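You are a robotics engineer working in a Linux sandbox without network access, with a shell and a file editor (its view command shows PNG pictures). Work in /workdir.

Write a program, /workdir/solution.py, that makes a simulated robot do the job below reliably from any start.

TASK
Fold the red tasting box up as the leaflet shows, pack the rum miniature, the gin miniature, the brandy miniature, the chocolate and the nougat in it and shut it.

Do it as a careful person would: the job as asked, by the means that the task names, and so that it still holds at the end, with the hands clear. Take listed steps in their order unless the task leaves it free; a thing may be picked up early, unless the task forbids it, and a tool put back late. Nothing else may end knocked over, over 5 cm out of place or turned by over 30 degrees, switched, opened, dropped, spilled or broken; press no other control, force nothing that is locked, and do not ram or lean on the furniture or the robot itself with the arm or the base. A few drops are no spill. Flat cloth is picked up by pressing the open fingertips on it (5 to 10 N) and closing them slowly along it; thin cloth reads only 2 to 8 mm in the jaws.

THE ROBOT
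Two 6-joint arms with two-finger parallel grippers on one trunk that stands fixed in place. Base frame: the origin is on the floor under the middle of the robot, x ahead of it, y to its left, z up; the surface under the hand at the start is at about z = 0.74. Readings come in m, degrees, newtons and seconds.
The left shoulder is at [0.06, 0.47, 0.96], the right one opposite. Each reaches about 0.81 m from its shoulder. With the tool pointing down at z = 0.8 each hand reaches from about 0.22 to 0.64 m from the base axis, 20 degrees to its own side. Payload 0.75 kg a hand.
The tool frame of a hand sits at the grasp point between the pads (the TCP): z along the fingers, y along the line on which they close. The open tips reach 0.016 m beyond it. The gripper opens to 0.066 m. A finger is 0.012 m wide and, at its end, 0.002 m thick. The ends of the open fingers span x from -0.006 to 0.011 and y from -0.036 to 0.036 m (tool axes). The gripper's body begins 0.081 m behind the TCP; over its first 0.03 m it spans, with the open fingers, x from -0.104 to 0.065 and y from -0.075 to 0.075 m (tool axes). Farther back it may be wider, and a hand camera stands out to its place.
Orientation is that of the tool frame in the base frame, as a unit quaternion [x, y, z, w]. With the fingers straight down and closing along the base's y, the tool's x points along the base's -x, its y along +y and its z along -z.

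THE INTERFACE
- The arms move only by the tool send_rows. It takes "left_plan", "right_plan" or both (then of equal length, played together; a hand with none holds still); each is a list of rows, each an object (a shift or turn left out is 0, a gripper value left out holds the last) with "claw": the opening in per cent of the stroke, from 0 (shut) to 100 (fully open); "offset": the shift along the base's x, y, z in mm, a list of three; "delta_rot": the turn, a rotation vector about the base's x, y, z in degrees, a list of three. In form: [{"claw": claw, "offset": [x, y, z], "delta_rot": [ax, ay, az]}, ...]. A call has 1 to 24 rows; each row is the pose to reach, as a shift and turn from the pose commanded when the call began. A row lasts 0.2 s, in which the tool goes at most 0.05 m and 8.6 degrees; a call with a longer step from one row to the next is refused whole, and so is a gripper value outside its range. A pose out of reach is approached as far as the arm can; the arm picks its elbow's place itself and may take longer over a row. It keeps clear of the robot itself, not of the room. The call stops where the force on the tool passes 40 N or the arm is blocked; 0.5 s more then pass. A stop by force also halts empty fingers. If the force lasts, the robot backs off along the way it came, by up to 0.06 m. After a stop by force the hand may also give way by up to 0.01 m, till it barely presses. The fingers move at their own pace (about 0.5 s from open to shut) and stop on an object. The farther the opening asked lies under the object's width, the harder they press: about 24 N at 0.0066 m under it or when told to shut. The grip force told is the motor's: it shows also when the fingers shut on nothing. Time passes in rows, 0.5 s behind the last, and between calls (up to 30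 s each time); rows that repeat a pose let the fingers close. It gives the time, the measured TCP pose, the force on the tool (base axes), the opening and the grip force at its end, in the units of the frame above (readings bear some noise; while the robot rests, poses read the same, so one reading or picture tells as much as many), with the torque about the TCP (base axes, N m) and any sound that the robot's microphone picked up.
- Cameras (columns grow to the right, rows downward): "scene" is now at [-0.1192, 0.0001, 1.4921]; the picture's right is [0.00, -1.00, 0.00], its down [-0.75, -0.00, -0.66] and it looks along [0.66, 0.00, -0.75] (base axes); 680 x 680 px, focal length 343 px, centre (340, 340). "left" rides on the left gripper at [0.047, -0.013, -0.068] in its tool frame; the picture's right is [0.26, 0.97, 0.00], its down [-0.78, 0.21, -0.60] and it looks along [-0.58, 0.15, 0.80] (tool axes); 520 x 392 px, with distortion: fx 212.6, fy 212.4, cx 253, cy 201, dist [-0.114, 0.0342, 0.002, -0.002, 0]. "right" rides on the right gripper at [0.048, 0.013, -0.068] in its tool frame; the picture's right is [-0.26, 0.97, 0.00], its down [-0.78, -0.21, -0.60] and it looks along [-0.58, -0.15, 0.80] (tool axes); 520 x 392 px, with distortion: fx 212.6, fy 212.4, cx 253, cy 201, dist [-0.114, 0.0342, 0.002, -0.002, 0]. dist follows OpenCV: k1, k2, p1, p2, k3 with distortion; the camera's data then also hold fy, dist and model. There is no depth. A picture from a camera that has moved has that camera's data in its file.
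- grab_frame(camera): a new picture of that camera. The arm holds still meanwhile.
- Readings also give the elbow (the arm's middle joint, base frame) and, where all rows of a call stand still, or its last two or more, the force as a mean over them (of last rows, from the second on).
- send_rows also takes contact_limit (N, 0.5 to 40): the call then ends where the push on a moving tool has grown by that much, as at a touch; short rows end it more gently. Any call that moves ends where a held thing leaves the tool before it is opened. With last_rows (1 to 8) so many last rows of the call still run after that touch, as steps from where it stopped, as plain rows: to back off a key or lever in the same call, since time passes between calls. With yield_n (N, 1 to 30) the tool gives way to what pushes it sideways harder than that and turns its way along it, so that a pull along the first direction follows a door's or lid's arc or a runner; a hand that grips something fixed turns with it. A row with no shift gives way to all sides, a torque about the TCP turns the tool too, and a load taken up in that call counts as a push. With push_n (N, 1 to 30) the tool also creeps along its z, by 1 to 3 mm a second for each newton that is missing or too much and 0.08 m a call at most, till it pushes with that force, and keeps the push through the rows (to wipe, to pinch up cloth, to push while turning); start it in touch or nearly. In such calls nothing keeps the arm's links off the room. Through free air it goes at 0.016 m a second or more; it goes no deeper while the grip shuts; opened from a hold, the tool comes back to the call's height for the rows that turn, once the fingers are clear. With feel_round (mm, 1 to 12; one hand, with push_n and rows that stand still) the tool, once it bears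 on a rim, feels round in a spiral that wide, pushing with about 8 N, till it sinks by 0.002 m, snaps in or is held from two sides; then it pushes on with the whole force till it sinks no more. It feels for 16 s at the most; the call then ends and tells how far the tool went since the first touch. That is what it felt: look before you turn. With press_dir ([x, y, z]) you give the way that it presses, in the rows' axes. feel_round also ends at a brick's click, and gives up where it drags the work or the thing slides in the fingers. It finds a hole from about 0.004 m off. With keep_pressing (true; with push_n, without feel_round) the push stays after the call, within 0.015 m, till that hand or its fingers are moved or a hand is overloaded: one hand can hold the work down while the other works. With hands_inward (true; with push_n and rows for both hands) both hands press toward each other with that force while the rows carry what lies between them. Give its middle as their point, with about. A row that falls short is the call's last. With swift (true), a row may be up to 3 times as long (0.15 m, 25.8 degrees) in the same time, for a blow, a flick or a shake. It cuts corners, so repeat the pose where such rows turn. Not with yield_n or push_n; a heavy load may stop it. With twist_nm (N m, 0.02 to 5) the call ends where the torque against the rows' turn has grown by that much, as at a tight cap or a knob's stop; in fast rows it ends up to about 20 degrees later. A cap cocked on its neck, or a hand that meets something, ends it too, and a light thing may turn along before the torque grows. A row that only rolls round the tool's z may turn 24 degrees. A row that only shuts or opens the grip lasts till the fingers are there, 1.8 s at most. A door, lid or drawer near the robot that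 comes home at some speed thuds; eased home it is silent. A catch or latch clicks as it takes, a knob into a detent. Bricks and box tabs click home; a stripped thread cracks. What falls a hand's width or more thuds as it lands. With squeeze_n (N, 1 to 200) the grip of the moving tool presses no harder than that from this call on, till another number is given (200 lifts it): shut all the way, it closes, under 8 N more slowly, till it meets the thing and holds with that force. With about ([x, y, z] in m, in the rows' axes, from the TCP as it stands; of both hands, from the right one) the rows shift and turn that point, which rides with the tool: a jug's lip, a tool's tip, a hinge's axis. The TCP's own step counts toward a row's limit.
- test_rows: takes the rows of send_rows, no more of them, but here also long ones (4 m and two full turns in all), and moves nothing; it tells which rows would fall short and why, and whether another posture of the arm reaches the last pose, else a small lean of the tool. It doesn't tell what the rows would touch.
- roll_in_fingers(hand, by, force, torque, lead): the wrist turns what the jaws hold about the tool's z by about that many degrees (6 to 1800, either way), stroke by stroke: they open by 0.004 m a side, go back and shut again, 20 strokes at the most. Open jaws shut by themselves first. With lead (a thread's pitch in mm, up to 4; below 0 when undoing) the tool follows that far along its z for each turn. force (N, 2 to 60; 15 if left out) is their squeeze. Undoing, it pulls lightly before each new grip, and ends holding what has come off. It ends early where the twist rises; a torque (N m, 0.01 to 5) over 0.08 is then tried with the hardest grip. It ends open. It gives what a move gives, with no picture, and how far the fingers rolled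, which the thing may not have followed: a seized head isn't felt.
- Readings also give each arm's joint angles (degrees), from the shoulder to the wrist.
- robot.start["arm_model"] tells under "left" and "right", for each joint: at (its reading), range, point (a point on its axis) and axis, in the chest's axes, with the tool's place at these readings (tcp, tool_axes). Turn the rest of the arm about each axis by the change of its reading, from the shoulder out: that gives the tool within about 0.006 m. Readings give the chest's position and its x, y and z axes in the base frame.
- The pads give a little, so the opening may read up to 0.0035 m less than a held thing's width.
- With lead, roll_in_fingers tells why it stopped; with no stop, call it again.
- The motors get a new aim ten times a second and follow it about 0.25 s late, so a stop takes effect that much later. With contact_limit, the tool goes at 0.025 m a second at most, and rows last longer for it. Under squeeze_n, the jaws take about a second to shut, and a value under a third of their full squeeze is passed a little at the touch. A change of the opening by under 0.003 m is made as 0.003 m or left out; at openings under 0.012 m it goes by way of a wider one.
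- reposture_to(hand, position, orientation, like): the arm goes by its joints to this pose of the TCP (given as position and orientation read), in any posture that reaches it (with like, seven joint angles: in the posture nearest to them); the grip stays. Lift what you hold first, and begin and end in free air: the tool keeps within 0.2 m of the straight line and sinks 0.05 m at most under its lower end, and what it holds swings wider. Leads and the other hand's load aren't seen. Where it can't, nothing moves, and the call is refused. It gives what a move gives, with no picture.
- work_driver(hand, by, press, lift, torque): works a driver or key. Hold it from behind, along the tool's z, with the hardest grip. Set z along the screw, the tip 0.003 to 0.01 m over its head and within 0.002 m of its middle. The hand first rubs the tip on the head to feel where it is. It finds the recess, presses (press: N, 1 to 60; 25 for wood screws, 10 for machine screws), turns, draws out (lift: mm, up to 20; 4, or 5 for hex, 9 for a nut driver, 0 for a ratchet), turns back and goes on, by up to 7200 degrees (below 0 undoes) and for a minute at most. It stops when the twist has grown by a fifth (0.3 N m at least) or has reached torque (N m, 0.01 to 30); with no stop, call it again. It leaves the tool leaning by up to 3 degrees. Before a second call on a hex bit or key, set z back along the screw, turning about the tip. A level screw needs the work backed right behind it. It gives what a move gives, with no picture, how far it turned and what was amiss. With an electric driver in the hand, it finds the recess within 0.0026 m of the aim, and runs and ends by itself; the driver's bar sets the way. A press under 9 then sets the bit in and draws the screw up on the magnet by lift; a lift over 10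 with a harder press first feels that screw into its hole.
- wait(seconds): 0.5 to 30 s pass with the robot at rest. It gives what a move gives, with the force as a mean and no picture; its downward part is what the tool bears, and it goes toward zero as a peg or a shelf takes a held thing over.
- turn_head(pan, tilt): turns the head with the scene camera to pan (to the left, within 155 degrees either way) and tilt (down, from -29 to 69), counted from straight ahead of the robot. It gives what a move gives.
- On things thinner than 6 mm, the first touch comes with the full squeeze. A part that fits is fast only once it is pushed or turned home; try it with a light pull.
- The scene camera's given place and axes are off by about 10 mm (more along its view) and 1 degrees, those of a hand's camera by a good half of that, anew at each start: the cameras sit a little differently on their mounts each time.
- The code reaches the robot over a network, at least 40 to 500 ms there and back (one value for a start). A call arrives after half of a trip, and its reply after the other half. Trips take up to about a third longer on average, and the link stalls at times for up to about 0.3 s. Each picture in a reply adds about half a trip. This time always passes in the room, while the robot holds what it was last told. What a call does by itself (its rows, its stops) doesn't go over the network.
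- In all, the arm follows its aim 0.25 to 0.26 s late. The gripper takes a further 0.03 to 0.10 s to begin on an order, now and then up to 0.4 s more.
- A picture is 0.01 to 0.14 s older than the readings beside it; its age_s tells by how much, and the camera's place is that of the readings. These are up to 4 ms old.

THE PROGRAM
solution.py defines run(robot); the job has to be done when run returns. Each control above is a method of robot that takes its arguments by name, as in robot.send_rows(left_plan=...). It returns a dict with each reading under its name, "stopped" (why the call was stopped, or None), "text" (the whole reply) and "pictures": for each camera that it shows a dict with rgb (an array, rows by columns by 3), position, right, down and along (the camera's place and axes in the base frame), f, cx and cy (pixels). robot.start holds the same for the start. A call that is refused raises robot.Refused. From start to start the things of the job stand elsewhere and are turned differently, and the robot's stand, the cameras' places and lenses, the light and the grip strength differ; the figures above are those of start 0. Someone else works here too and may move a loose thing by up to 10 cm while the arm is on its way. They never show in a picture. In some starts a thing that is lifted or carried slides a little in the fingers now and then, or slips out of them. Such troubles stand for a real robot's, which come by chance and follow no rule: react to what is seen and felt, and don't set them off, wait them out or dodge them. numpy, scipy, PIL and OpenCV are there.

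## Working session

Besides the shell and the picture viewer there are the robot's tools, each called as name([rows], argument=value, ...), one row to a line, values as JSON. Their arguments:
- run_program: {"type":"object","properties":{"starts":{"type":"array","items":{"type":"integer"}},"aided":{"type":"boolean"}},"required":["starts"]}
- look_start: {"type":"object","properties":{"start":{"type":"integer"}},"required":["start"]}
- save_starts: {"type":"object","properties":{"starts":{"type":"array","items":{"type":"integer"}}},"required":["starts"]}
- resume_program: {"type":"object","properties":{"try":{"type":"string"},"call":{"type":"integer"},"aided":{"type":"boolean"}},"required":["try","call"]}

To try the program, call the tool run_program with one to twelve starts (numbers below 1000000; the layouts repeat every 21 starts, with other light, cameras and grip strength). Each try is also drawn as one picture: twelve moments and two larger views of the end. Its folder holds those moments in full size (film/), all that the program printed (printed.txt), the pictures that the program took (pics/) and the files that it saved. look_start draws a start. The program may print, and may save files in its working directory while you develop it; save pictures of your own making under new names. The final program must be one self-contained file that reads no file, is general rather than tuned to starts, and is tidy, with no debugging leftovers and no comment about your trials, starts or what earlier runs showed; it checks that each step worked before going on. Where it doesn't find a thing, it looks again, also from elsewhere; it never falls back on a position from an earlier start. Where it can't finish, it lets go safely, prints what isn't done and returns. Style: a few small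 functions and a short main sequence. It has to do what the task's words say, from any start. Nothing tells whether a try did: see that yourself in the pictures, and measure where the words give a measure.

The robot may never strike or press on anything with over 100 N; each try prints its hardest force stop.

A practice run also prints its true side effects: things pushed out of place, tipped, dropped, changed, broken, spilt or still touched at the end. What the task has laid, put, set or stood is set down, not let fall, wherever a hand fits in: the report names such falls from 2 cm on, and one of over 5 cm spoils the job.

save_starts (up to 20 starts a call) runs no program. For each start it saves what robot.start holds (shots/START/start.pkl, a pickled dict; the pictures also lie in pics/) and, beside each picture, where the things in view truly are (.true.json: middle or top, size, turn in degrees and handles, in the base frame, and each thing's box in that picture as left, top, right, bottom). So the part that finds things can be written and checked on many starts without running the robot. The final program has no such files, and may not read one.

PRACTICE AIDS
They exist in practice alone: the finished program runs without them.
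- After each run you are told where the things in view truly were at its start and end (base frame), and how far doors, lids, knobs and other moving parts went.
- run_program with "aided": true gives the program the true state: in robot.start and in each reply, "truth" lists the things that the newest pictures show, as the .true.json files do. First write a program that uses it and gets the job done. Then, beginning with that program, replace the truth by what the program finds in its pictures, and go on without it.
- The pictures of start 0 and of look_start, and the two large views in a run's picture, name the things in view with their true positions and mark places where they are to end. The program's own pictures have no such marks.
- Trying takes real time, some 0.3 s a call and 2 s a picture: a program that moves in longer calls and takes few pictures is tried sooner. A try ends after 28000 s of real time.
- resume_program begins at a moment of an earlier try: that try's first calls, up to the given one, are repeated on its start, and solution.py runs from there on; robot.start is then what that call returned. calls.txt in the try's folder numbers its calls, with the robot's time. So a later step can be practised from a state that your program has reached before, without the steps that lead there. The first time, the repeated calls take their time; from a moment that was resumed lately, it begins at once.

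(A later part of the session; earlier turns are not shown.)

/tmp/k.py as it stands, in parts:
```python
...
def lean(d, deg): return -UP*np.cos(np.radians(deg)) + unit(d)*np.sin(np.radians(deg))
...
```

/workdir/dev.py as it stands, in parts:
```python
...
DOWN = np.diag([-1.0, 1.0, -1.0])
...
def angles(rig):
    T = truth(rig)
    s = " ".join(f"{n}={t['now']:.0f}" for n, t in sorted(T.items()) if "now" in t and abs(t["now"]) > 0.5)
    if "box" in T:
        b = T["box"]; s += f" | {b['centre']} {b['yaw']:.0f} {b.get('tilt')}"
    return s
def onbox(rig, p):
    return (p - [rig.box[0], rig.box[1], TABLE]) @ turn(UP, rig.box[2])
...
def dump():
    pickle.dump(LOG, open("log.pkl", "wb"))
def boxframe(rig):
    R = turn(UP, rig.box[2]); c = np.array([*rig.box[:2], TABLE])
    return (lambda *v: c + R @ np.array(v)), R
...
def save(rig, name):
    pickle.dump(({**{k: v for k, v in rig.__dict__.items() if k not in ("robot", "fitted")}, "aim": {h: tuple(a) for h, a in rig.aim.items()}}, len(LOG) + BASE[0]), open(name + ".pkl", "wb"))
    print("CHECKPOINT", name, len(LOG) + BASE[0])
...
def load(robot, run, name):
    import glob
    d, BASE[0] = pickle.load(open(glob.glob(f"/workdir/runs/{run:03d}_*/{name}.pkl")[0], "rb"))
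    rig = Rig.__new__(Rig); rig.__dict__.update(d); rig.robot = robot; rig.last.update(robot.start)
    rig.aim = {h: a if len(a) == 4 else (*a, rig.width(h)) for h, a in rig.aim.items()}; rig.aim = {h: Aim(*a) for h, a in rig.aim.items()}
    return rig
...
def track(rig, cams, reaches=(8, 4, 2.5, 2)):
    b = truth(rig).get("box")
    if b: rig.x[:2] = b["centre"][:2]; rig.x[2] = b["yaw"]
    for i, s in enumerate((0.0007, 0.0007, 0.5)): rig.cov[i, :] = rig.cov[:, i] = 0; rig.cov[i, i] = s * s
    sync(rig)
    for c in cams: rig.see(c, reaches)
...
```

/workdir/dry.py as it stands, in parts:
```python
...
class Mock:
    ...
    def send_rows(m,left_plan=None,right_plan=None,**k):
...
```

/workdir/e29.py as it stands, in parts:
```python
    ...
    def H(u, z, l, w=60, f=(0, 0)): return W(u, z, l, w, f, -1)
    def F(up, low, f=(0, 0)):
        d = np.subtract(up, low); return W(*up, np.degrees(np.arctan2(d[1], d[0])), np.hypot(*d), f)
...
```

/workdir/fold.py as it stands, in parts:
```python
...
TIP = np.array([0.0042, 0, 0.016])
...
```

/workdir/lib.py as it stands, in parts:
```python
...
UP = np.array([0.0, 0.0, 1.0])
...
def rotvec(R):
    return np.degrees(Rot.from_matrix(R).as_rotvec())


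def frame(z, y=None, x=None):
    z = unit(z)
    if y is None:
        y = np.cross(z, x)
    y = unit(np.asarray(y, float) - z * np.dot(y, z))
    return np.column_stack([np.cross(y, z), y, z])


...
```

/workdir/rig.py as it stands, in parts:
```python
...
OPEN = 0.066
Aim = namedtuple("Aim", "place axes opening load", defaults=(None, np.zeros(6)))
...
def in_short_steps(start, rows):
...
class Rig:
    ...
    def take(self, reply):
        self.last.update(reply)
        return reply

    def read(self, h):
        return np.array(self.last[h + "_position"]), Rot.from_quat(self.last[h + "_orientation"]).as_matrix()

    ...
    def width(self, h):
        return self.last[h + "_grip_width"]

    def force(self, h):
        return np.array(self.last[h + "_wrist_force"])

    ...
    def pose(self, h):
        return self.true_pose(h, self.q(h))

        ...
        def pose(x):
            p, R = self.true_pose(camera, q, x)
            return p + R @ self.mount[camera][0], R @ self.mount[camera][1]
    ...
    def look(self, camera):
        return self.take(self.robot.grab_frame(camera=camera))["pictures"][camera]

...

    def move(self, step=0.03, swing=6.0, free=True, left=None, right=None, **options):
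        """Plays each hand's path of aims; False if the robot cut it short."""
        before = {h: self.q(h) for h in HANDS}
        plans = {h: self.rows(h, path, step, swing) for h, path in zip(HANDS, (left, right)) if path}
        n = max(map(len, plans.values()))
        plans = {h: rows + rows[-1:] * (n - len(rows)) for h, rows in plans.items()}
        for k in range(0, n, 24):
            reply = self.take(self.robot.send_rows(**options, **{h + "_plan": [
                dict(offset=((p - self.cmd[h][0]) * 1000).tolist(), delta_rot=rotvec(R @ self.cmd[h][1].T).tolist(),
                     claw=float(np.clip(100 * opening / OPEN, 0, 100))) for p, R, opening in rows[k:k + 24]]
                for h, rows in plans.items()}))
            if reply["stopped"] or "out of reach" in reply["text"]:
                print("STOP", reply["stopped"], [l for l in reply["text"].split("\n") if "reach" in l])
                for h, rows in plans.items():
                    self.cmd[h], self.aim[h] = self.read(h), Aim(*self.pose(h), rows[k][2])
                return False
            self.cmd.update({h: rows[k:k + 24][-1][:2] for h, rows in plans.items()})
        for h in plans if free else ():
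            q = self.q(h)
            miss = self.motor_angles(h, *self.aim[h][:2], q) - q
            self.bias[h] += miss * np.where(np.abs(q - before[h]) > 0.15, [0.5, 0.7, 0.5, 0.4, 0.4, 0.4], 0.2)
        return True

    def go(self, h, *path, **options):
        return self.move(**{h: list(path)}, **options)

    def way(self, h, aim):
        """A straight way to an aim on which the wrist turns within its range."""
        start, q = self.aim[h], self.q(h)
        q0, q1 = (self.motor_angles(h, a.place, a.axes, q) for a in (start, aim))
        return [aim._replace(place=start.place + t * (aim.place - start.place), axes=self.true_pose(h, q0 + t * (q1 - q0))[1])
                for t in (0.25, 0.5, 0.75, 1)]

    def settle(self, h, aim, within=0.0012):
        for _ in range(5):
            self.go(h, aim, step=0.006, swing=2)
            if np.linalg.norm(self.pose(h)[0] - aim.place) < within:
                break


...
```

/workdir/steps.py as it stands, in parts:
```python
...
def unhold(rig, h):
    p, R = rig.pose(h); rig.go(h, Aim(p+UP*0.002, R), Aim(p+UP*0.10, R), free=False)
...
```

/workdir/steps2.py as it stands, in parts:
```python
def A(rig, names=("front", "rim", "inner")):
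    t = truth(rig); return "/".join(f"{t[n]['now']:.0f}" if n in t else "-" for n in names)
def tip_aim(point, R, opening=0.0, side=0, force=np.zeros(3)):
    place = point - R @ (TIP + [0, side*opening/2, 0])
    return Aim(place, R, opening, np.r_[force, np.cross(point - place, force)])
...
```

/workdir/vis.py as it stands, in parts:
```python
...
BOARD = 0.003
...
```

```bash
cd /workdir && cat steps.py steps2.py steps3.py steps4.py e29.py
```

```text
def lift(rig, h, get, a0):
    c = get(); w = 0.009 + c.width*cosd(a0)
    rig.go(h, straddle(c, 0.005, 0, w, 0.05), straddle(c, 0.005, 0, w, 0.025)); track(rig, [h]); c = get()
    low = -3 if a0 < 6 else 0
    rig.settle(h, straddle(c, 0.005, low/2, w, 0.004))
    a = straddle(c, 0.005, low, w, press=20, shove=2); a = a._replace(load=a.load*[1,1,1,0.6,0.6,0.6])
    rig.go(h, a, a, *[a._replace(opening=0)]*3, free=False, squeeze_n=13)
    for tilt in (14, 28, 42):
        ok = rig.go(h, straddle(c, 0.0, tilt, rig.width(h), press=21, twist=0.25, shove=5)._replace(opening=0), free=False, swing=2.5); print(tilt, f"w{rig.width(h)*1000:.0f}", angles(rig).split("|")[0], end="; ")
        if not ok or rig.last[h+"_grasp_force"] < 4 or rig.width(h) < 0.008: break
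    else: rig.take(rig.robot.wait(seconds=3))
    p, R = rig.pose(h)
    rig.go(h, Aim(p+UP*0.003, R, 0), *[Aim(p+UP*0.004, R, OPEN)]*3, Aim(p+UP*0.05, R), free=False, squeeze_n=200)
    print("after", angles(rig))
def slide(rig, h, x, y, yaw):
    B, RB = boxframe(rig); R = frame(-UP, x=-RB[:,1]); p = B(-0.02,-0.04,BOARD) - R@TIP; ld = np.r_[-14*UP,0,0,0]
    rig.go(h, Aim(p+UP*0.03, R, OPEN), Aim(p+UP*0.003, R), Aim(p, R, None, ld), free=False)
    Tn = turn(UP, yaw-rig.box[2]); p = np.array([x,y,0]) + Tn @ (p - [*rig.box[:2], 0])
    rig.go(h, Aim(p, Tn@R, None, ld), free=False, step=0.01, swing=2); print("slid", tips(rig,h), angles(rig))
    rig.go(h, Aim(p+UP*0.05, Tn@R), free=False); track(rig, [h])
def carry(rig, h, x, y, yaw):
    a = rig.aim[h]; Tn = turn(UP, yaw-rig.box[2])
    p = np.array([x,y,0]) + Tn @ (a.place - [*rig.box[:2], 0])
    rig.go(h, Aim(a.place+UP*0.002, a.axes), Aim(p+UP*0.002, Tn @ a.axes), Aim(p, Tn @ a.axes), step=0.015, swing=3, free=False)
    rig.x[:3] = x, y, yaw; print("carried", tips(rig,h), angles(rig))
def bend(rig, h, get, a0, hold, to=None):
    c = get(); inset = -0.010*cosd(a0); rise = 0.010*sind(a0); w = min(OPEN, 0.012 + c.width*cosd(a0))
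    rig.go(h, straddle(c, inset+0.006, 0, w, 0.05)); track(rig, [h]); c = get()
    rig.settle(h, straddle(c, inset+0.006, 0, w, rise+0.002))
    rig.go(h, *[rig.aim[h]._replace(opening=0)]*3, free=False, squeeze_n=22)
    for a in (90, 105, 120, 137):
        rig.go(h, pinch(c, a, 0.013, press=7, twist=0.2), free=False, swing=4)
        if a == 105 and to: track(rig, []); carry(rig, h, *to); c = get()
    rig.take(rig.robot.wait(seconds=hold)); print("held", angles(rig))
    rig.go(h, pinch(c, 115, 0.013, press=4), pinch(c, 100, 0.013, press=2), free=False)
def release(rig, h):
    a = rig.aim[h]
    rig.go(h, *[Aim(a.place, a.axes, 0.04)]*3, Aim(a.place+UP*0.06, a.axes), free=False, squeeze_n=200); print("released", angles(rig))
def fold_side(rig, h, s, y, hold, to=None):
    name = "side+" if s > 0 else "side-"; get = lambda: side_crease(rig, s, y)
    for k in range(4):
        if T(rig, name) > 24: break
        lift(rig, h, get, T(rig, name))
    else: raise Failed("no lift")
    bend(rig, h, get, T(rig, name), hold, to)

def hold(rig, h, x, y, P=12):
    B, RB = boxframe(rig); R = frame(-UP, x=RB[:,1]*(1 if h == "left" else -1)); p = B(x,y,BOARD) - R@TIP
    rig.go(h, *rig.way(h, Aim(p+UP*0.09, R, OPEN)), Aim(p+UP*0.004, R)); rig.go(h, Aim(p, R, None, np.r_[-P*UP,0,0,0]), free=False)
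def unhold(rig, h):
    p, R = rig.pose(h); rig.go(h, Aim(p+UP*0.002, R), Aim(p+UP*0.10, R), free=False)
def ear_aim(rig, s, e, a, flip, opening, rise=0.0, off=0.0):
    B, RB = boxframe(rig); d = RB @ [-s*sind(a), e*cosd(a), 0]
    R = frame(-UP, x=flip*d)
    return Aim(B(s*(0.1015+off), e*0.0735, 0.032+rise) + 0.035*d - R@[0.002,0,0.016], R, opening)
def fold_ear(rig, h, s, e, top, wait):
    name = ("fore" if e < 0 else "hind") + ("+" if s > 0 else "-")
    def room(flip):
        q = np.array([joints(h, *ear_aim(rig, s, e, a, flip, 0)[:2])[5] for a in range(0, 160, 10)])
        return -abs(q).max()
    flip = max((1, -1), key=room)
    rig.go(h, *rig.way(h, ear_aim(rig, s, e, 0, flip, 0.03, 0.05, 0.006))); track(rig, [h])
    rig.settle(h, ear_aim(rig, s, e, 0, flip, 0.03, 0.02, 0.006), 0.002)
    rig.go(h, ear_aim(rig, s, e, 0, flip, 0.03, 0, 0.005), *[ear_aim(rig, s, e, 0, flip, 0, 0, 0.004)]*3, free=False, squeeze_n=20); print(name, f"w{rig.width(h)*1000:.1f}", end="; ")
    for part in ((10, 30, 50, 70, 90), (110, 130, top)):
        rig.go(h, *[ear_aim(rig, s, e, a, flip, 0) for a in part], free=False, swing=7); print(part[-1], f"w{rig.width(h)*1000:.1f}", rig.force(h), angles(rig).split("|")[0], end="; ")
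    rig.take(rig.robot.wait(seconds=wait))
    rig.go(h, *[ear_aim(rig, s, e, a, flip, 0) for a in (130, 110, 92)], *[ear_aim(rig, s, e, 90, flip, 0.03)]*3, ear_aim(rig, s, e, 90, flip, 0.03, 0.06), free=False, swing=7, squeeze_n=200)
    print("\n  ->", angles(rig))
def A(rig, names=("front", "rim", "inner")):
    t = truth(rig); return "/".join(f"{t[n]['now']:.0f}" if n in t else "-" for n in names)
def tip_aim(point, R, opening=0.0, side=0, force=np.zeros(3)):
    place = point - R @ (TIP + [0, side*opening/2, 0])
    return Aim(place, R, opening, np.r_[force, np.cross(point - place, force)])
def crease_of(rig, name, along=0.0):
    B, RB = boxframe(rig); _, at, away, outline = PANELS[name]
    out = RB @ [*away, 0]; run = RB[:, 1 if away[0] else 0]
    width = 0.053 if name == "rim" else max((np.array(outline) - at) @ away)/1000
    return Crease(B(at[0]/1000, at[1]/1000, BOARD/2) + along*run, out, -run, width)
def lift(rig, h, name, along, tilts=(14, 28, 42)):
    names = ("rim", "inner") if name == "rim" else (name,); a0 = sum(T(rig, n) for n in names)
    c = crease_of(rig, name, along); w = 0.009 + c.width*cosd(a0)
    rig.go(h, *rig.way(h, straddle(c, 0.005, 0, w, 0.07)), straddle(c, 0.005, 0, w, 0.025)); track(rig, [h]); c = crease_of(rig, name, along)
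    low = -3 if a0 < 6 else 0
    rig.settle(h, straddle(c, 0.005, low/2, w, 0.004))
    a = straddle(c, 0.005, low, w, press=20, shove=2); a = a._replace(load=a.load*[1,1,1,0.6,0.6,0.6])
    rig.go(h, a, a, *[a._replace(opening=0)]*3, free=False, squeeze_n=13); print(name, end=": ")
    for tilt in tilts:
        ok = rig.go(h, straddle(c, 0.0, tilt, rig.width(h), press=21, twist=0.25, shove=5)._replace(opening=0), free=False, swing=2.5); print(f"w{rig.width(h)*1000:.0f}", A(rig, names), end="; ")
        if not ok or rig.last[h+"_grasp_force"] < 4 or rig.width(h) < 0.008: break
    else: rig.take(rig.robot.wait(seconds=3))
    p, R = rig.pose(h)
    rig.go(h, Aim(p+UP*0.003, R, 0), *[Aim(p+UP*0.004, R, OPEN)]*3, Aim(p+UP*0.05, R), free=False, squeeze_n=200)
    print("->", A(rig, names), angles(rig).split("|")[-1])
REACH = 0.02
def grip(rig, h, name, along):
    a0 = T(rig, name); c = crease_of(rig, name, along); w = min(OPEN, 0.016 + c.width*abs(cosd(a0)))
    inset = 0.006 + max(0, -c.width*cosd(a0)) - 0.012*max(0, cosd(a0))
    rig.go(h, *rig.way(h, straddle(c, inset, 0, w, 0.06))); track(rig, [h]); c = crease_of(rig, name, along)
    rig.settle(h, straddle(c, inset, 0, w, REACH*sind(a0)-0.0015))
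    rig.go(h, *[rig.aim[h]._replace(opening=0)]*3, free=False, squeeze_n=200); print("grip", f"w{rig.width(h)*1000:.1f}", end="; ")
    rig.go(h, pinch(c, 90, REACH, press=4, twist=0.1), free=False, swing=4)
def overbend(c, angle, tilt, opening, press):
    R = frame(c.out*sind(tilt) - UP*cosd(tilt), x=c.facing)
    tip = c.at + REACH*(c.out*cosd(angle) + UP*sind(angle)) + BOARD/2*(c.out*sind(angle) - UP*cosd(angle))
    return tip_aim(tip, R, opening, np.sign(R[:,1]@c.out), -UP*press)
def bend(rig, h, name, along, peak, hold):
    c = crease_of(rig, name, along)
    rig.go(h, *[pinch(c, a, REACH, press=7, twist=0.2) for a in (105, 120, 135)], free=False, swing=4); print(A(rig, [name]), f"w{rig.width(h)*1000:.1f}", end="; ")
    L = c.width - REACH
    def stage(a, press, tilt=None):
        w = 0.003
        for _ in range(8):
            t = np.degrees(np.arcsin(np.clip((REACH*sind(a) - BOARD/2*(cosd(a)+1))/(w+0.0024), 0, 0.7))) if tilt is None else tilt
            w = L*sind(a-90-t) + 0.007
        return overbend(c, a, t, w, press)
    path = [stage(137, 14, 42), stage(140, 18, 35), stage(145, 20, 26)] + [stage(a, 22) for a in np.linspace(148, peak, 3)]
    for part in (path[:2], path[2:4], path[4:]):
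        rig.go(h, *part, free=False, swing=3); print(A(rig, [name]), f"w{rig.width(h)*1000:.0f}", rig.force(h)[2], end="; ")
    rig.take(rig.robot.wait(seconds=hold)); print("held", A(rig, [name]), end="; ")
    rig.go(h, overbend(c, 135, 15, 0.035, 12), overbend(c, 110, 5, 0.03, 3), overbend(c, 75, 0, 0.03, 0), free=False, swing=3, step=0.005); print("->", A(rig, [name]), angles(rig).split("|")[-1])
def regrip(rig, h, name, along):
    track(rig, []); c = crease_of(rig, name, along)
    rig.go(h, pinch(c, 90, REACH, 0.03), *[pinch(c, 90, REACH)]*3, free=False)
def carry(rig, h, x, y, yaw):
    a = rig.aim[h]; Tn = turn(UP, yaw-rig.box[2])
    p = np.array([x,y,0]) + Tn @ (a.place - [*rig.box[:2], 0])
    rig.go(h, Aim(a.place+UP*0.002, a.axes), Aim(p+UP*0.002, Tn @ a.axes), Aim(p, Tn @ a.axes), step=0.015, swing=3, free=False)
    rig.x[:3] = x, y, yaw; print("carried", angles(rig).split("|")[-1])
def release(rig, h):
    a = rig.aim[h]
    rig.go(h, *[Aim(a.place, a.axes, 0.04)]*3, Aim(a.place+UP*0.06, a.axes), free=False, squeeze_n=200)
def fold_ear(rig, h, s, e, top, wait):
    name = ("fore" if e < 0 else "hind") + ("+" if s > 0 else "-")
    def room(flip):
        q = np.array([joints(h, *ear_aim(rig, s, e, a, flip, 0)[:2])[5] for a in range(0, 160, 10)])
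        return -abs(q).max()
    flip = max((1, -1), key=room)
    rig.go(h, *rig.way(h, ear_aim(rig, s, e, 0, flip, 0.03, 0.05))); track(rig, [h])
    rig.settle(h, ear_aim(rig, s, e, 0, flip, 0.03, 0.02), 0.002)
    rig.go(h, ear_aim(rig, s, e, 0, flip, 0.03), *[ear_aim(rig, s, e, 0, flip, 0)]*3, free=False, squeeze_n=20); print(name, f"w{rig.width(h)*1000:.1f}", end="; ")
    rig.go(h, *[ear_aim(rig, s, e, a, flip, 0) for a in (10, 30, 50, 70, 90, 110, 130, top)], free=False, swing=7)
    rig.take(rig.robot.wait(seconds=wait))
    rig.go(h, *[ear_aim(rig, s, e, a, flip, 0) for a in (130, 110, 92)], *[ear_aim(rig, s, e, 90, flip, 0.03)]*3, ear_aim(rig, s, e, 90, flip, 0.03, 0.06), free=False, swing=7, squeeze_n=200)
    print("->", A(rig, [name, "side"+name[-1]]))
def front(rig, h, g):
    B, RB = boxframe(rig); X, Y = RB[:,0], RB[:,1]
    R = frame(lean(-Y, 30), y=X); R = R if R[:,0]@Y < 0 else frame(lean(-Y, 30), y=-X)
    p = B(0, 0.015, BOARD)
    rig.go(g, *rig.way(g, tip_aim(p+UP*0.09, R, 0.04)), tip_aim(p+UP*0.004, R, 0.04)); rig.go(g, tip_aim(p, R, 0.04, 0, -14*UP), free=False)
    track(rig, []); B, RB = boxframe(rig); X, Y = RB[:,0], RB[:,1]
    P = lambda u, z: B(0, -0.0765+u/1000, BOARD/2+z/1000)
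    def W(u, z, l, w=0, f=(0, 0)):
        R = frame(lean(Y, l), x=-X); return tip_aim(P(u, z), R, w/1000, np.sign(R[:,1]@Y), f[0]*Y+f[1]*UP)
    def tell(): print(np.round(onbox(rig, rig.pose(h)[0] + rig.pose(h)[1]@TIP)*1000 + [0,76.5,-1.5])[1:], rig.force(h), f"w{rig.width(h)*1000:.0f}", A(rig), A(rig, ["fore+", "fore-", "side+", "side-"]), angles(rig).split("|")[-1])
    rig.go(h, W(-115, 50, 42), W(-115, 8, 42)); rig.settle(h, W(-110, 3, 42))
    for part in ([W(-92, 3, 42), W(-84, 22, 42, 0, (2, 2)), W(-73, 42, 42, 0, (3, 2)), W(-42, 70, 42, 0, (4, 2)), W(-5, 80, 40, 0, (5, 0)), W(15, 78, 38, 0, (8, -3))], [W(32, 66, 34, 0, (6, -7))], [W(40, 52, 30, 0, (1, -10))]):
        rig.go(h, *part, step=0.01, free=False); tell()
    unhold(rig, g); rig.go(g, Aim(rig.aim[g].place + 0.1*Y + 0.02*UP, rig.aim[g].axes)); save(rig, "f")
    for part in ([W(40, 52, 15, 25, (0, -10)), W(40, 52, 0, 55, (0, -10))], [W(40, 32, 0, 52, (0, -10))], [W(34, 20, 0, 40, (0, -8))], [W(24, 13, 0, 28, (0, -6))], [W(9, 10, 0, 11, (0, -4))]):
        ok = rig.go(h, *part, step=0.005, free=False); tell()
        if not ok: return
    a = rig.aim[h]; rig.go(h, *[a._replace(opening=0)]*3, free=False); tell()
def sweep(rig, h, name, along, peak, hold, verbose=True):
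    a0 = T(rig, name); c = crease_of(rig, name, along); t0 = 25
    edge = c.width*(cosd(a0) + sind(a0)*sind(t0)/cosd(t0))
    D = min(c.width + 0.005, OPEN/cosd(t0) - edge - 0.009)
    rig.go(h, *rig.way(h, straddle(c, D, 0, OPEN, 0.06))); track(rig, [h]); c = crease_of(rig, name, along)
    rig.go(h, straddle(c, D, t0, OPEN, 0.03)); rig.settle(h, straddle(c, D, t0, OPEN, 0.004))
    def at(angle, r):
        u, z = D + r*cosd(angle) + BOARD/2*sind(angle), r*sind(angle) - BOARD/2*(cosd(angle) + 1)
        t = np.degrees(np.arctan2(z, u + 0.0024))
        return straddle(c, D, t, u/cosd(t), press=24, twist=0.25)
    r = 0.62*D
    a = straddle(c, D, t0, OPEN, press=24); rig.go(h, a, a, free=False, squeeze_n=200)
    for part in ([straddle(c, D, 30, 0.05, press=24, twist=0.2)], [at(120, 0.66*D)], [at(140, r)], [at(peak, r)]):
        rig.go(h, *part, free=False, swing=2.5, step=0.002); print(A(rig, [name]), f"w{rig.width(h)*1000:.0f}/{part[-1].opening*1000:.0f}", f"g{rig.last[h+'_grasp_force']:.0f}", rig.force(h)[2], end="; ")
    rig.take(rig.robot.wait(seconds=hold)); print(f"D={D*1000:.0f} held", A(rig, [name]), end="; ")
    rig.go(h, at(140, r), straddle(c, D, 30, 0.045, press=24, twist=0.1), straddle(c, D, t0, OPEN, press=20), straddle(c, D, t0, OPEN, 0.003), straddle(c, D, t0, OPEN, 0.06), free=False, swing=4, step=0.006); print("->", A(rig, [name]), angles(rig).split("|")[-1])
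def front(rig, h, g):
    B, RB = boxframe(rig); X, Y = RB[:,0], RB[:,1]
    R = frame(lean(-Y, 30), y=X); R = R if R[:,0]@Y < 0 else frame(lean(-Y, 30), y=-X)
    p = B(0, 0.015, BOARD)
    rig.go(g, *rig.way(g, tip_aim(p+UP*0.09, R, 0.04)), tip_aim(p+UP*0.004, R, 0.04)); rig.go(g, tip_aim(p, R, 0.04, 0, -14*UP), free=False)
    track(rig, []); B, RB = boxframe(rig); X, Y = RB[:,0], RB[:,1]
    P = lambda u, z: B(0, -0.0765+u/1000, BOARD/2+z/1000)
    def W(u, z, l, w=0, f=(0, 0)):
        R = frame(lean(Y, l), x=-X); return tip_aim(P(u, z), R, w/1000, np.sign(R[:,1]@Y), f[0]*Y+f[1]*UP)
    def tell(): p, R = rig.pose(h); print(np.round(onbox(rig, p + R@(TIP + [0, np.sign(R[:,1]@Y)*rig.width(h)/2, 0]))*1000 + [0,76.5,-1.5])[1:], rig.force(h), f"w{rig.width(h)*1000:.0f}", A(rig), A(rig, ["fore+", "fore-", "side+", "side-"]), angles(rig).split("|")[-1])
    rig.go(h, W(-115, 50, 42), W(-115, 8, 42)); rig.settle(h, W(-110, 3, 42))
    for part in ([W(-90, 3, 42), W(-78, 22, 42, 0, (2, 2)), W(-65, 42, 42, 0, (3, 2)), W(-37, 63, 42, 0, (4, 2)), W(-5, 72, 40, 0, (5, 0)), W(10, 71, 38, 0, (9, -3))], [W(22, 63, 34, 0, (8, -8))], [W(30, 52, 30, 0, (2, -12))]):
        rig.go(h, *part, step=0.01, free=False); tell()
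    save(rig, "f")
    for part in ([W(31, 50, 22, 45, (0, -12))], [W(30, 32, 18, 42, (-2, -10))], None, [W(24, 20, 10, 32, (0, -8))], [W(16, 13, 3, 20, (0, -6))], [W(9, 10, 0, 11, (0, -4))]):
        if not part: unhold(rig, g); rig.go(g, Aim(rig.aim[g].place + 0.1*Y + 0.02*UP, rig.aim[g].axes)); continue
        ok = rig.go(h, *part, step=0.004, free=False); tell()
        if not ok: return
    a = rig.aim[h]; rig.go(h, *[a._replace(opening=0)]*3, free=False); tell(); save(rig, "g")
    rig.go(h, W(9, 6, 0, 11, (0, -20))._replace(opening=0), free=False); tell()
    rig.go(h, a._replace(opening=0), free=False)
def front(rig, h, g):
    def fr():
        B, RB = boxframe(rig); return B, RB[:,0], RB[:,1]
    def W(u, z, l, w=0, f=(0, 0), side=1):
        B, X, Y = fr(); R = frame(lean(Y, l), x=-X); return tip_aim(B(0, -0.0765+u/1000, BOARD/2+z/1000), R, w/1000, side*np.sign(R[:,1]@Y), f[0]*Y+f[1]*UP)
    def H(u, z, l, w=60, f=(0, 0)): return W(u, z, l, w, f, -1)
    def F(up, low, f=(0, 0)):
        d = np.subtract(up, low); return W(*up, np.degrees(np.arctan2(d[1], d[0])), np.hypot(*d), f)
    B, X, Y = fr()
    rig.go(h, H(-125, 70, 0), H(-125, 40, 48))
    R = frame(lean(-Y, 30), y=X); R = R if R[:,0]@Y < 0 else frame(lean(-Y, 30), y=-X)
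    p = B(0, 0.015, BOARD)
    rig.go(g, *rig.way(g, tip_aim(p+UP*0.09, R, 0.04)), tip_aim(p+UP*0.004, R, 0.04)); rig.go(g, tip_aim(p, R, 0.04, 0, -14*UP), free=False)
    track(rig, []); B, X, Y = fr()
    def tell():
        p, R = rig.pose(h); t = [np.round(onbox(rig, p + R@(TIP + [0, s*np.sign(R[:,1]@Y)*rig.width(h)/2, 0]))*1000 + [0,76.5,-1.5])[1:] for s in (1, -1)]
        print(*t, rig.force(h), f"g{rig.last[h+'_grasp_force']:.0f}", A(rig), A(rig, ["fore+", "fore-", "side+", "side-"]), angles(rig).split("|")[-1])
    rig.go(h, H(-120, 9, 48)); rig.settle(h, H(-112, 3, 48))
    for part in ([H(-70, 4, 48, 60, (2, 0))], [H(-58, 22, 52, 60, (3, 4)), H(-40, 40, 55, 60, (5, 4))], [H(-18, 48, 55, 60, (5, 1)), H(-5, 50, 55, 60, (5, 0))]):
        rig.go(h, *part, step=0.01, free=False); tell()
    rig.take(rig.robot.wait(seconds=3))
    rig.go(h, H(-50, 62, 55), H(-105, 80, 55), H(-115, 60, 55, 0), H(-100, 24, 55, 0), H(-60, 22, 55, 0), step=0.02, free=False); tell(); save(rig, "e")
    for part in ([H(-28, 28, 60, 0, (3, 2)), H(-12, 36, 65, 0, (6, 0))], [H(-12, 36, 65, 42, (6, 0))], [F((20, 72), (-4, 36), (5, -3))], [F((29, 55), (-4, 34), (2, -9))]):
        rig.go(h, *part, step=0.006, free=False); tell()
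    save(rig, "f")
    for part in ([F((29, 38), (-3, 28), (0, -10))], None, [F((22, 23), (-2, 20), (0, -10))], [F((15, 16), (-2, 15), (0, -6))], [F((9, 13), (-2, 13), (0, -4))]):
        if not part: unhold(rig, g); rig.go(g, Aim(rig.aim[g].place + 0.1*Y + 0.02*UP, rig.aim[g].axes)); continue
        ok = rig.go(h, *part, step=0.004, free=False); tell()
        if not ok: return
    a = rig.aim[h]; rig.go(h, *[a._replace(opening=0)]*3, free=False); tell(); save(rig, "g")
    rig.go(h, W(9, 8, 0, 11, (0, -20))._replace(opening=0), free=False); tell()
    rig.go(h, a._replace(opening=0), free=False)
def run(robot):
    rig = load(robot, 41, "e"); track(rig, []); h, g = "right", "left"; x0 = 0.05
    def fr():
        B, RB = boxframe(rig); return B, RB[:,0], RB[:,1]
    def W(u, z, l, w=0, f=(0, 0), side=1):
        B, X, Y = fr(); R = frame(lean(Y, l), x=-X); return tip_aim(B(x0, -0.0765+u/1000, BOARD/2+z/1000), R, w/1000, side*np.sign(R[:,1]@Y), f[0]*Y+f[1]*UP)
    def H(u, z, l, w=60, f=(0, 0)): return W(u, z, l, w, f, -1)
    def F(up, low, f=(0, 0)):
        d = np.subtract(up, low); return W(*up, np.degrees(np.arctan2(d[1], d[0])), np.hypot(*d), f)
    B, X, Y = fr()
    def tell():
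        p, R = rig.pose(h); t = [np.round(onbox(rig, p + R@(TIP + [0, s*np.sign(R[:,1]@Y)*rig.width(h)/2, 0]))*1000 + [0,76.5,-1.5])[1:] for s in (1, -1)]
        print(*t, rig.force(h), f"g{rig.last[h+'_grasp_force']:.0f}", A(rig), A(rig, ["fore+", "fore-", "side+", "side-"]), angles(rig).split("|")[-1])
    rig.go(h, H(-60, 22, 55, 0))
    for part in ([H(-28, 28, 60, 0, (3, 2)), H(-12, 36, 65, 0, (6, 0)), H(-12, 36, 65, 36, (6, 0))], [F((14, 68), (-4, 38), (6, -4))], [F((19, 55), (-4, 36), (3, -14))], [F((17, 46), (-4, 34), (0, -20))]):
        rig.go(h, *part, step=0.006, free=False); tell()
    unhold(rig, g); rig.go(g, *rig.way(g, Aim(np.array([0.33, 0.14, 0.9]), DOWN, 0.0))); save(rig, "f")
    for part in ([F((17, 38), (-3, 32), (0, -20))], [F((16, 28), (-2, 26), (0, -16))], [F((13, 18), (-2, 18), (0, -10))], [F((9, 13), (-2, 13), (0, -6))]):
        ok = rig.go(h, *part, step=0.004, free=False); tell()
        if not ok: return
    a = rig.aim[h]; save(rig, "g"); track(rig, []); B, X, Y = fr()
    R = frame(lean(X-0.5*Y, 10), x=-Y); p = B(-0.08, -0.0765+0.004, 0.054)
    def tell2(): print(np.round(onbox(rig, rig.pose(g)[0] + rig.pose(g)[1]@TIP)*1000 + [0,76.5,-1.5]), rig.force(g), rig.force(h), f"w{rig.width(h)*1000:.1f}", A(rig), A(rig, ["fore+", "fore-", "side+", "side-"]), angles(rig).split("|")[-1])
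    rig.go(g, *rig.way(g, tip_aim(p+0.08*Y+0.03*UP, R))); rig.settle(g, tip_aim(p+0.02*UP, R)); rig.settle(g, tip_aim(p+0.006*UP, R)); tell2(); print(rig.q(g))
    for f in (10, 17, 24, 30):
        ok = rig.go(g, tip_aim(p, R, 0, 0, -f*UP), free=False); tell2()
        if not ok: break
    rig.look("scene"); rig.look("left")
    rig.go(g, tip_aim(p+0.01*UP, R), tip_aim(p+0.08*Y+0.03*UP, R), free=False); tell()
    rig.go(h, *[a._replace(opening=OPEN)]*3, free=False); tell(); rig.go(h, Aim(a.place+0.07*UP, a.axes), free=False); print(angles(rig)); track(rig, ["scene", "left", "right"]); save(rig, "c"); dump()
```

```bash
cd /workdir && sed -i 's/R = frame(lean(X-0.5\*Y, 10), x=-Y)/R = frame(lean(X-0.5*Y, 10), x=Y)/' e29.py && ./mk steps.py steps2.py steps3.py steps4.py e29.py && echo ok
```

```text
ok
```

resume_program(try="041_start8", call=225, aided=true)

```text
start 8: the program ran to its end; ended at 502 s after 8 calls; force stops 0; side effects: tasting box front is still touched; tasting box inner is still touched; picture: runs/045_start8/film.png
truly, at the start (base frame, m): red tasting box middle [0.461, -0.058, 0.741], turned 7.0 degrees; rum miniature middle [0.403, -0.472, 0.75], turned -166.0 degrees; red tasting box inside top [0.46, -0.056, 0.743], turned 7.0 degrees; gin miniature middle [0.594, -0.274, 0.75], turned -63.0 degrees; brandy miniature middle [0.32, -0.268, 0.75], turned 177.0 degrees; chocolate middle [0.566, 0.335, 0.749], turned 4.0 degrees; nougat middle [0.46, 0.41, 0.749], turned 108.0 degrees; red tasting box left front ear middle [0.348, -0.175, 0.741], turned to -0.0 degrees (shut 90.0, open 0.0); red tasting box left back ear middle [0.324, 0.026, 0.741], turned to 0.0 degrees (shut 90.0, open 0.0); red tasting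 box left lid wing middle [0.322, 0.126, 0.741], turned to 0.0 degrees (shut 90.0, open 0.0); red tasting box inner wall middle [0.479, -0.212, 0.741], turned to -0.0 degrees (shut 90.0, open 0.0); red tasting box wall top middle [0.476, -0.185, 0.741], turned to -0.0 degrees (shut 90.0, open 0.0); red tasting box back wall middle [0.449, 0.042, 0.741], turned to -0.0 degrees (shut 90.0, open 0.0); red tasting box lid middle [0.437, 0.137, 0.741], turned to 0.0 degrees (shut 90.0, open 0.0); red tasting box front wall middle [0.473, -0.158, 0.741], turned to -0.0 degrees (shut 90.0, open 0.0); red tasting box left side middle [0.336, -0.073, 0.741], turned to 0.0 degrees (shut 90.0, open 0.0)
truly, at the end (base frame, m): red tasting box middle [0.363, 0.029, 0.742], turned 2.0 degrees; rum miniature middle [0.403, -0.472, 0.75], turned -166.0 degrees; red tasting box inside top [0.363, 0.03, 0.743], turned 2.0 degrees; gin miniature middle [0.594, -0.274, 0.75], turned -63.0 degrees; brandy miniature middle [0.287, -0.292, 0.75], turned -122.0 degrees; chocolate middle [0.566, 0.335, 0.749], turned 4.0 degrees; nougat middle [0.46, 0.41, 0.749], turned 108.0 degrees; red tasting box right front ear middle [0.441, -0.042, 0.769], turned to 89.5 degrees (shut 90.0, open 0.0); red tasting box wall top middle [0.365, -0.048, 0.793], turned to 11.2 degrees (shut 90.0, open 0.0); red tasting box inner wall middle [0.364, -0.026, 0.785], turned to 106.9 degrees (shut 90.0, open 0.0); red tasting box front wall middle [0.365, -0.048, 0.766], turned to 89.5 degrees (shut 90.0, open 0.0); red tasting box right side middle [0.467, 0.032, 0.765], turned to 81.9 degrees (shut 90.0, open 0.0); red tasting box left front ear middle [0.289, -0.047, 0.769], turned to 89.5 degrees (shut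 90.0, open 0.0); red tasting box right back ear middle [0.438, 0.106, 0.769], turned to 85.5 degrees (shut 90.0, open 0.0); red tasting box left back ear middle [0.282, 0.102, 0.769], turned to 84.5 degrees (shut 90.0, open 0.0); red tasting box left side middle [0.258, 0.025, 0.765], turned to 81.9 degrees (shut 90.0, open 0.0)
truly, parts that move: red tasting box left front ear turns from 90 (shut) to 0 (open) degrees: -0 at the start, -0 to 91.4 on the way, 89.5 at the end; red tasting box left back ear turns from 90 (shut) to 0 (open) degrees: 0 at the start, 0 to 84.5 on the way, 84.5 at the end; red tasting box left lid wing turns from 90 (shut) to 0 (open) degrees: 0 at the start, 0 to 0 on the way, 0 at the end; red tasting box inner wall turns from 90 (shut) to 0 (open) degrees: -0 at the start, -0 to 106.9 on the way, 106.9 at the end; red tasting box wall top turns from 90 (shut) to 0 (open) degrees: -0 at the start, -0 to 17.2 on the way, 11.2 at the end; red tasting box back wall turns from 90 (shut) to 0 (open) degrees: -0 at the start, -0 to -0 on the way, 0 at the end; red tasting box lid turns from 90 (shut) to 0 (open) degrees: 0 at the start, 0 to 0 on the way, -0 at the end; red tasting box front wall turns from 90 (shut) to 0 (open) degrees: -0 at the start, -0 to 91.2 on the way, 89.5 at the end
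[ 7. 72.] [-8. 39.] [-1.3 -2.9 -3.2] g0 88/5/29 89/-/80/79  [0.359, 0.023, 0.741] 1 0
[16. 68.] [-3. 38.] [-0.8 -3.  -1.4] g1 91/9/40 95/-/80/79  [0.359, 0.023, 0.741] 1 0
[22. 54.] [-2. 35.] [-2.  -1.6  7.1] g3 91/17/76 94/-/80/79  [0.359, 0.023, 0.741] 1 0
STOP stopped in row 2 (right hand): the held thing left the tool; the commanded pose is now the measured one []
[17. 52.] [ 1. 43.] [-0.6 -2.1  2.1] g8 91/10/97 91/-/81/81  [0.36, 0.024, 0.741] 1 0
CHECKPOINT f 232
STOP stopped in row 5 (right hand): the held thing left the tool; the commanded pose is now the measured one []
[23. 47.] [ 5. 42.] [ 0.2 -1.6  6.5] g19 90/11/107 90/90/82/82  [0.363, 0.028, 0.741] 2 0
```

```bash
cd /workdir
python3 - <<'E'
s=open('rig.py').read()
old=s[s.index("        for k in range(0, n, 24):"):s.index("        for h in plans if free else ():")]
new='''        while n:
            reply = self.take(self.robot.send_rows(**options, **{h + "_plan": [
                dict(offset=((p - self.cmd[h][0]) * 1000).tolist(), delta_rot=rotvec(R @ self.cmd[h][1].T).tolist(),
                     claw=float(np.clip(100 * opening / OPEN, 0, 100))) for p, R, opening in rows[:24]]
                for h, rows in plans.items()}))
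            cut = re.search(r"row (\\d+)", reply["stopped"] or "")
            done = int(cut[1]) if cut else min(n, 24)
            if reply["stopped"] or "out of reach" in reply["text"]:
                print("STOP", reply["stopped"], [l for l in reply["text"].split("\\n") if "reach" in l])
                self.cmd.update({h: self.read(h) for h in plans})
                if not (carry_on and "held thing" in (reply["stopped"] or "")):
                    self.aim.update({h: Aim(*self.pose(h), rows[done - 1][2]) for h, rows in plans.items()})
                    return False
                carry_on -= 1
                plans = {h: in_short_steps(self.cmd[h], rows[done - 1:]) for h, rows in plans.items()}
                n = max(map(len, plans.values()))
                plans = {h: rows + rows[-1:] * (n - len(rows)) for h, rows in plans.items()}
            else:
                self.cmd.update({h: rows[done - 1][:2] for h, rows in plans.items()})
                plans, n = {h: rows[done:] for h, rows in plans.items()}, n - done
'''
s=s.replace(old,new).replace("free=True, left=None","free=True, carry_on=4, left=None")
open('rig.py','w').write(s)
s=open('lib.py').read()
if "import re" not in s: s="import re\n"+s
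open('lib.py','w').write(s)
s=open('e29.py').read()
s=s.replace("x0 = 0.05","x0 = 0.06")
old=s[s.index("    for part in ([H(-28"):s.index("        rig.go(h, *part, step=0.006")]
s=s.replace(old,"    for part in ([H(-28, 28, 60, 0, (3, 2)), H(-12, 36, 65, 0, (6, 0)), H(-12, 36, 65, 42, (6, 0))], [F((20, 72), (-4, 36), (5, -3))], [F((29, 55), (-4, 34), (2, -9))], [F((29, 38), (-3, 28), (0, -10))]):\n")
old=s[s.index("    for part in ([F((17, 38)"):s.index("        ok = rig.go(h, *part, step=0.004")]
s=s.replace(old,"    for part in ([F((22, 23), (-2, 20), (0, -10))], [F((15, 16), (-2, 15), (0, -6))], [F((8, 13), (-2, 13), (0, -4))]):\n")
s=s.replace("p = B(-0.08,","p = B(-0.075,").replace("+0.004, 0.054)","+0.005, 0.054)")
open('e30.py','w').write(s)
E
./mk steps.py steps2.py steps3.py steps4.py e30.py && echo ok
```

```text
ok
```

resume_program(try="041_start8", call=225, aided=true)

```text
start 8: the program ran to its end; ended at 531 s after 33 calls; force stops 0; side effects: none; picture: runs/046_start8/film.png
truly, at the start (base frame, m): red tasting box middle [0.461, -0.058, 0.741], turned 7.0 degrees; rum miniature middle [0.403, -0.472, 0.75], turned -166.0 degrees; red tasting box inside top [0.46, -0.056, 0.743], turned 7.0 degrees; gin miniature middle [0.594, -0.274, 0.75], turned -63.0 degrees; brandy miniature middle [0.32, -0.268, 0.75], turned 177.0 degrees; chocolate middle [0.566, 0.335, 0.749], turned 4.0 degrees; nougat middle [0.46, 0.41, 0.749], turned 108.0 degrees; red tasting box left front ear middle [0.348, -0.175, 0.741], turned to -0.0 degrees (shut 90.0, open 0.0); red tasting box left back ear middle [0.324, 0.026, 0.741], turned to 0.0 degrees (shut 90.0, open 0.0); red tasting box left lid wing middle [0.322, 0.126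, 0.741], turned to 0.0 degrees (shut 90.0, open 0.0); red tasting box inner wall middle [0.479, -0.212, 0.741], turned to -0.0 degrees (shut 90.0, open 0.0); red tasting box wall top middle [0.476, -0.185, 0.741], turned to -0.0 degrees (shut 90.0, open 0.0); red tasting box back wall middle [0.449, 0.042, 0.741], turned to -0.0 degrees (shut 90.0, open 0.0); red tasting box lid middle [0.437, 0.137, 0.741], turned to 0.0 degrees (shut 90.0, open 0.0); red tasting box front wall middle [0.473, -0.158, 0.741], turned to -0.0 degrees (shut 90.0, open 0.0); red tasting box left side middle [0.336, -0.073, 0.741], turned to 0.0 degrees (shut 90.0, open 0.0)
truly, at the end (base frame, m): red tasting box middle [0.368, 0.028, 0.742], turned 2.0 degrees; rum miniature middle [0.403, -0.472, 0.75], turned -166.0 degrees; red tasting box inside top [0.368, 0.029, 0.743], turned 2.0 degrees; gin miniature middle [0.594, -0.274, 0.75], turned -63.0 degrees; brandy miniature middle [0.287, -0.292, 0.75], turned -122.0 degrees; chocolate middle [0.566, 0.335, 0.749], turned 4.0 degrees; nougat middle [0.46, 0.41, 0.749], turned 108.0 degrees; red tasting box left side middle [0.263, 0.024, 0.765], turned to 81.0 degrees (shut 90.0, open 0.0); red tasting box inner wall middle [0.371, -0.056, 0.796], turned to 71.9 degrees (shut 90.0, open 0.0); red tasting box right front ear middle [0.447, -0.045, 0.769], turned to 84.3 degrees (shut 90.0, open 0.0); red tasting box left back ear middle [0.287, 0.101, 0.769], turned to 84.4 degrees (shut 90.0, open 0.0); red tasting box wall top middle [0.372, -0.078, 0.784], turned to 33.0 degrees (shut 90.0, open 0.0); red tasting box left front ear middle [0.294, -0.051, 0.77], turned to 84.1 degrees (shut 90.0, open 0.0); red tasting box front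 wall middle [0.371, -0.063, 0.761], turned to 53.5 degrees (shut 90.0, open 0.0); red tasting box right side middle [0.473, 0.032, 0.765], turned to 81.7 degrees (shut 90.0, open 0.0); red tasting box back wall middle [0.364, 0.128, 0.742], turned to -0.0 degrees (shut 90.0, open 0.0)
truly, parts that move: red tasting box left front ear turns from 90 (shut) to 0 (open) degrees: -0 at the start, -0 to 110.8 on the way, 84.1 at the end; red tasting box left back ear turns from 90 (shut) to 0 (open) degrees: 0 at the start, 0 to 84.5 on the way, 84.4 at the end; red tasting box left lid wing turns from 90 (shut) to 0 (open) degrees: 0 at the start, 0 to 0 on the way, 0 at the end; red tasting box inner wall turns from 90 (shut) to 0 (open) degrees: -0 at the start, -0 to 126.4 on the way, 71.9 at the end; red tasting box wall top turns from 90 (shut) to 0 (open) degrees: -0 at the start, -0 to 60.4 on the way, 33 at the end; red tasting box back wall turns from 90 (shut) to 0 (open) degrees: -0 at the start, -1 to -0 on the way, -0 at the end; red tasting box lid turns from 90 (shut) to 0 (open) degrees: 0 at the start, 0 to 0 on the way, -0 at the end; red tasting box front wall turns from 90 (shut) to 0 (open) degrees: -0 at the start, -0 to 93.7 on the way, 53.5 at the end
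[10. 76.] [-7. 38.] [-1.3 -2.6 -3.2] g0 88/5/30 -/89/80/79  [0.359, 0.023, 0.741] 1 0
[22. 70.] [-1. 35.] [-1.  -2.8 -1.7] g0 92/10/43 -/97/80/79  [0.359, 0.023, 0.741] 1 0
[31. 54.] [-2. 33.] [-8.3 -9.3 14.9] g2 94/20/69 -/109/80/79  [0.359, 0.023, 0.741] 1 0
[32. 53.] [-1. 42.] [-15.  -17.1  29.3] g0 94/23/66 -/110/80/80  [0.359, 0.023, 0.741] 1 0
CHECKPOINT f 232
[37. 49.] [ 7. 44.] [-9.9 -9.6 32. ] g15 92/26/74 -/109/84/-  [0.365, 0.03, 0.741] 1 0
[35. 48.] [ 7. 45.] [-12.6 -11.7  29.7] g24 92/19/84 -/107/85/-  [0.365, 0.03, 0.741] 1 0
[35. 48.] [ 7. 46.] [-11.2  -9.4  27.7] g23 92/18/87 -/107/86/-  [0.365, 0.03, 0.741] 1 0
CHECKPOINT g 235
[-76.   8.  56.] [-2.8  6.8  0.8] [2.6 3.7 7.6] w10.6 90/53/122 -/90/89/88  [0.366, 0.031, 0.742] 1 0
[ 69.5199  47.9658  63.2897 -11.2019  62.6643 -16.4225]
STOP stopped in row 3 (right hand): the held thing left the tool; the commanded pose is now the measured one []
[-75.   4.  55.] [-2.8  4.  15.3] [2.4 2.6 0.8] w8.3 91/59/121 -/90/89/88  [0.366, 0.03, 0.745] 2 2
[-75.   4.  55.] [-3.1  5.9 22.9] [2.4 2.9 1.7] w8.3 90/59/120 -/90/89/88  [0.366, 0.03, 0.745] 2 3
[-75.   3.  55.] [-2.5  4.7 30.1] [2.  2.1 2. ] w8.3 90/60/120 -/90/89/88  [0.366, 0.029, 0.745] 2 3
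[-75.   3.  55.] [-1.5  0.6 38.4] [1.8 1.9 1.4] w8.3 90/60/119 -/90/89/88  [0.366, 0.029, 0.746] 2 3
[ 7. 21.] [-1. 21.] [1.8 1.9 1.2] g28 90/60/120 -/90/89/88  [0.366, 0.029, 0.743] 2 1
[35. 22.] [-31.  21.] [1.  0.3 0.5] g0 57/33/72 -/84/82/81  [0.367, 0.024, 0.742] 1 0
fore-=84 front=54 hind+=86 hind-=84 inner=72 rim=33 side+=82 side-=81 | [0.368, 0.028, 0.742] 2 0
CHECKPOINT c 258
```

```bash
cd /workdir
cat > e31.py <<'E'
def run(robot):
    rig = load(robot, 41, "e"); track(rig, []); h, g = "right", "left"; x0 = 0.06
    def fr():
        B, RB = boxframe(rig); return B, RB[:,0], RB[:,1]
    def W(u, z, l, w=0, f=(0, 0), side=1):
        B, X, Y = fr(); R = frame(lean(Y, l), x=-X); return tip_aim(B(x0, -0.0765+u/1000, BOARD/2+z/1000), R, w/1000, side*np.sign(R[:,1]@Y), f[0]*Y+f[1]*UP)
    def H(u, z, l, w=60, f=(0, 0)): return W(u, z, l, w, f, -1)
    def F(up, low, f=(0, 0)):
        d = np.subtract(up, low); return W(*up, np.degrees(np.arctan2(d[1], d[0])), np.hypot(*d), f)
    B, X, Y = fr()
    def tell():
        p, R = rig.pose(h); t = [np.round(onbox(rig, p + R@(TIP + [0, s*np.sign(R[:,1]@Y)*rig.width(h)/2, 0]))*1000 + [0,76.5,-1.5])[1:] for s in (1, -1)]
        print(*t, rig.force(h), f"g{rig.last[h+'_grasp_force']:.0f}", A(rig), A(rig, ["fore+", "fore-", "side+", "side-"]), angles(rig).split("|")[-1])
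    rig.go(h, H(-60, 22, 55, 0))
    for part in ([H(-28, 28, 60, 0, (3, 2)), H(-12, 36, 65, 0, (6, 0)), H(-12, 36, 65, 42, (6, 0)), F((20, 72), (-6, 36), (5, -3))], [F((33, 58), (-7, 34), (3, -9))], [F((24, 52), (-11, 32), (-5, -10))], [F((22, 38), (-9, 28), (-3, -10))]):
        rig.go(h, *part, step=0.006, free=False); tell()
    unhold(rig, g); rig.go(g, *rig.way(g, Aim(np.array([0.33, 0.14, 0.9]), DOWN, 0.0))); save(rig, "f")
    for part in ([F((20, 23), (-5, 20), (0, -10))], [F((15, 13), (-2, 13), (0, -6))]):
        ok = rig.go(h, *part, step=0.004, free=False); tell()
        if not ok: return
    a = rig.aim[h]; track(rig, []); B, X, Y = fr()
    R = frame(lean(X-0.5*Y, 10), x=Y); p = B(-0.075, -0.0765+0.005, 0.054)
    def tell2(): print(np.round(onbox(rig, rig.pose(g)[0] + rig.pose(g)[1]@TIP)*1000 + [0,76.5,-1.5]), rig.force(g), rig.force(h), f"w{rig.width(h)*1000:.1f}", A(rig), A(rig, ["fore+", "fore-", "side+", "side-"]), angles(rig).split("|")[-1])
    rig.go(g, *rig.way(g, tip_aim(p+0.08*Y+0.03*UP, R))); rig.settle(g, tip_aim(p+0.02*UP, R)); rig.settle(g, tip_aim(p+0.006*UP, R)); tell2(); save(rig, "g")
    for f in (10, 20):
        ok = rig.go(g, tip_aim(p, R, 0, 0, -f*UP), free=False); tell2()
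    for w in (14, 11, 0):
        rig.go(h, *[F((w-2, 13), (-2, 13), (0, -4)) if w else rig.aim[h]._replace(opening=0)]*3, free=False); tell2()
    rig.go(g, tip_aim(p-0.003*UP, R, 0, 0, -30*UP), free=False); tell2()
    rig.look("scene"); rig.look("left")
    rig.go(g, tip_aim(p+0.01*UP, R), tip_aim(p+0.08*Y+0.03*UP, R), free=False); tell()
    rig.go(h, *[a._replace(opening=OPEN)]*3, free=False); tell(); rig.go(h, Aim(a.place+0.07*UP, a.axes), free=False); print(angles(rig)); track(rig, ["scene", "left", "right"]); save(rig, "c"); dump()
E
./mk steps.py steps2.py steps3.py steps4.py e31.py && echo ok
```

```text
ok
```

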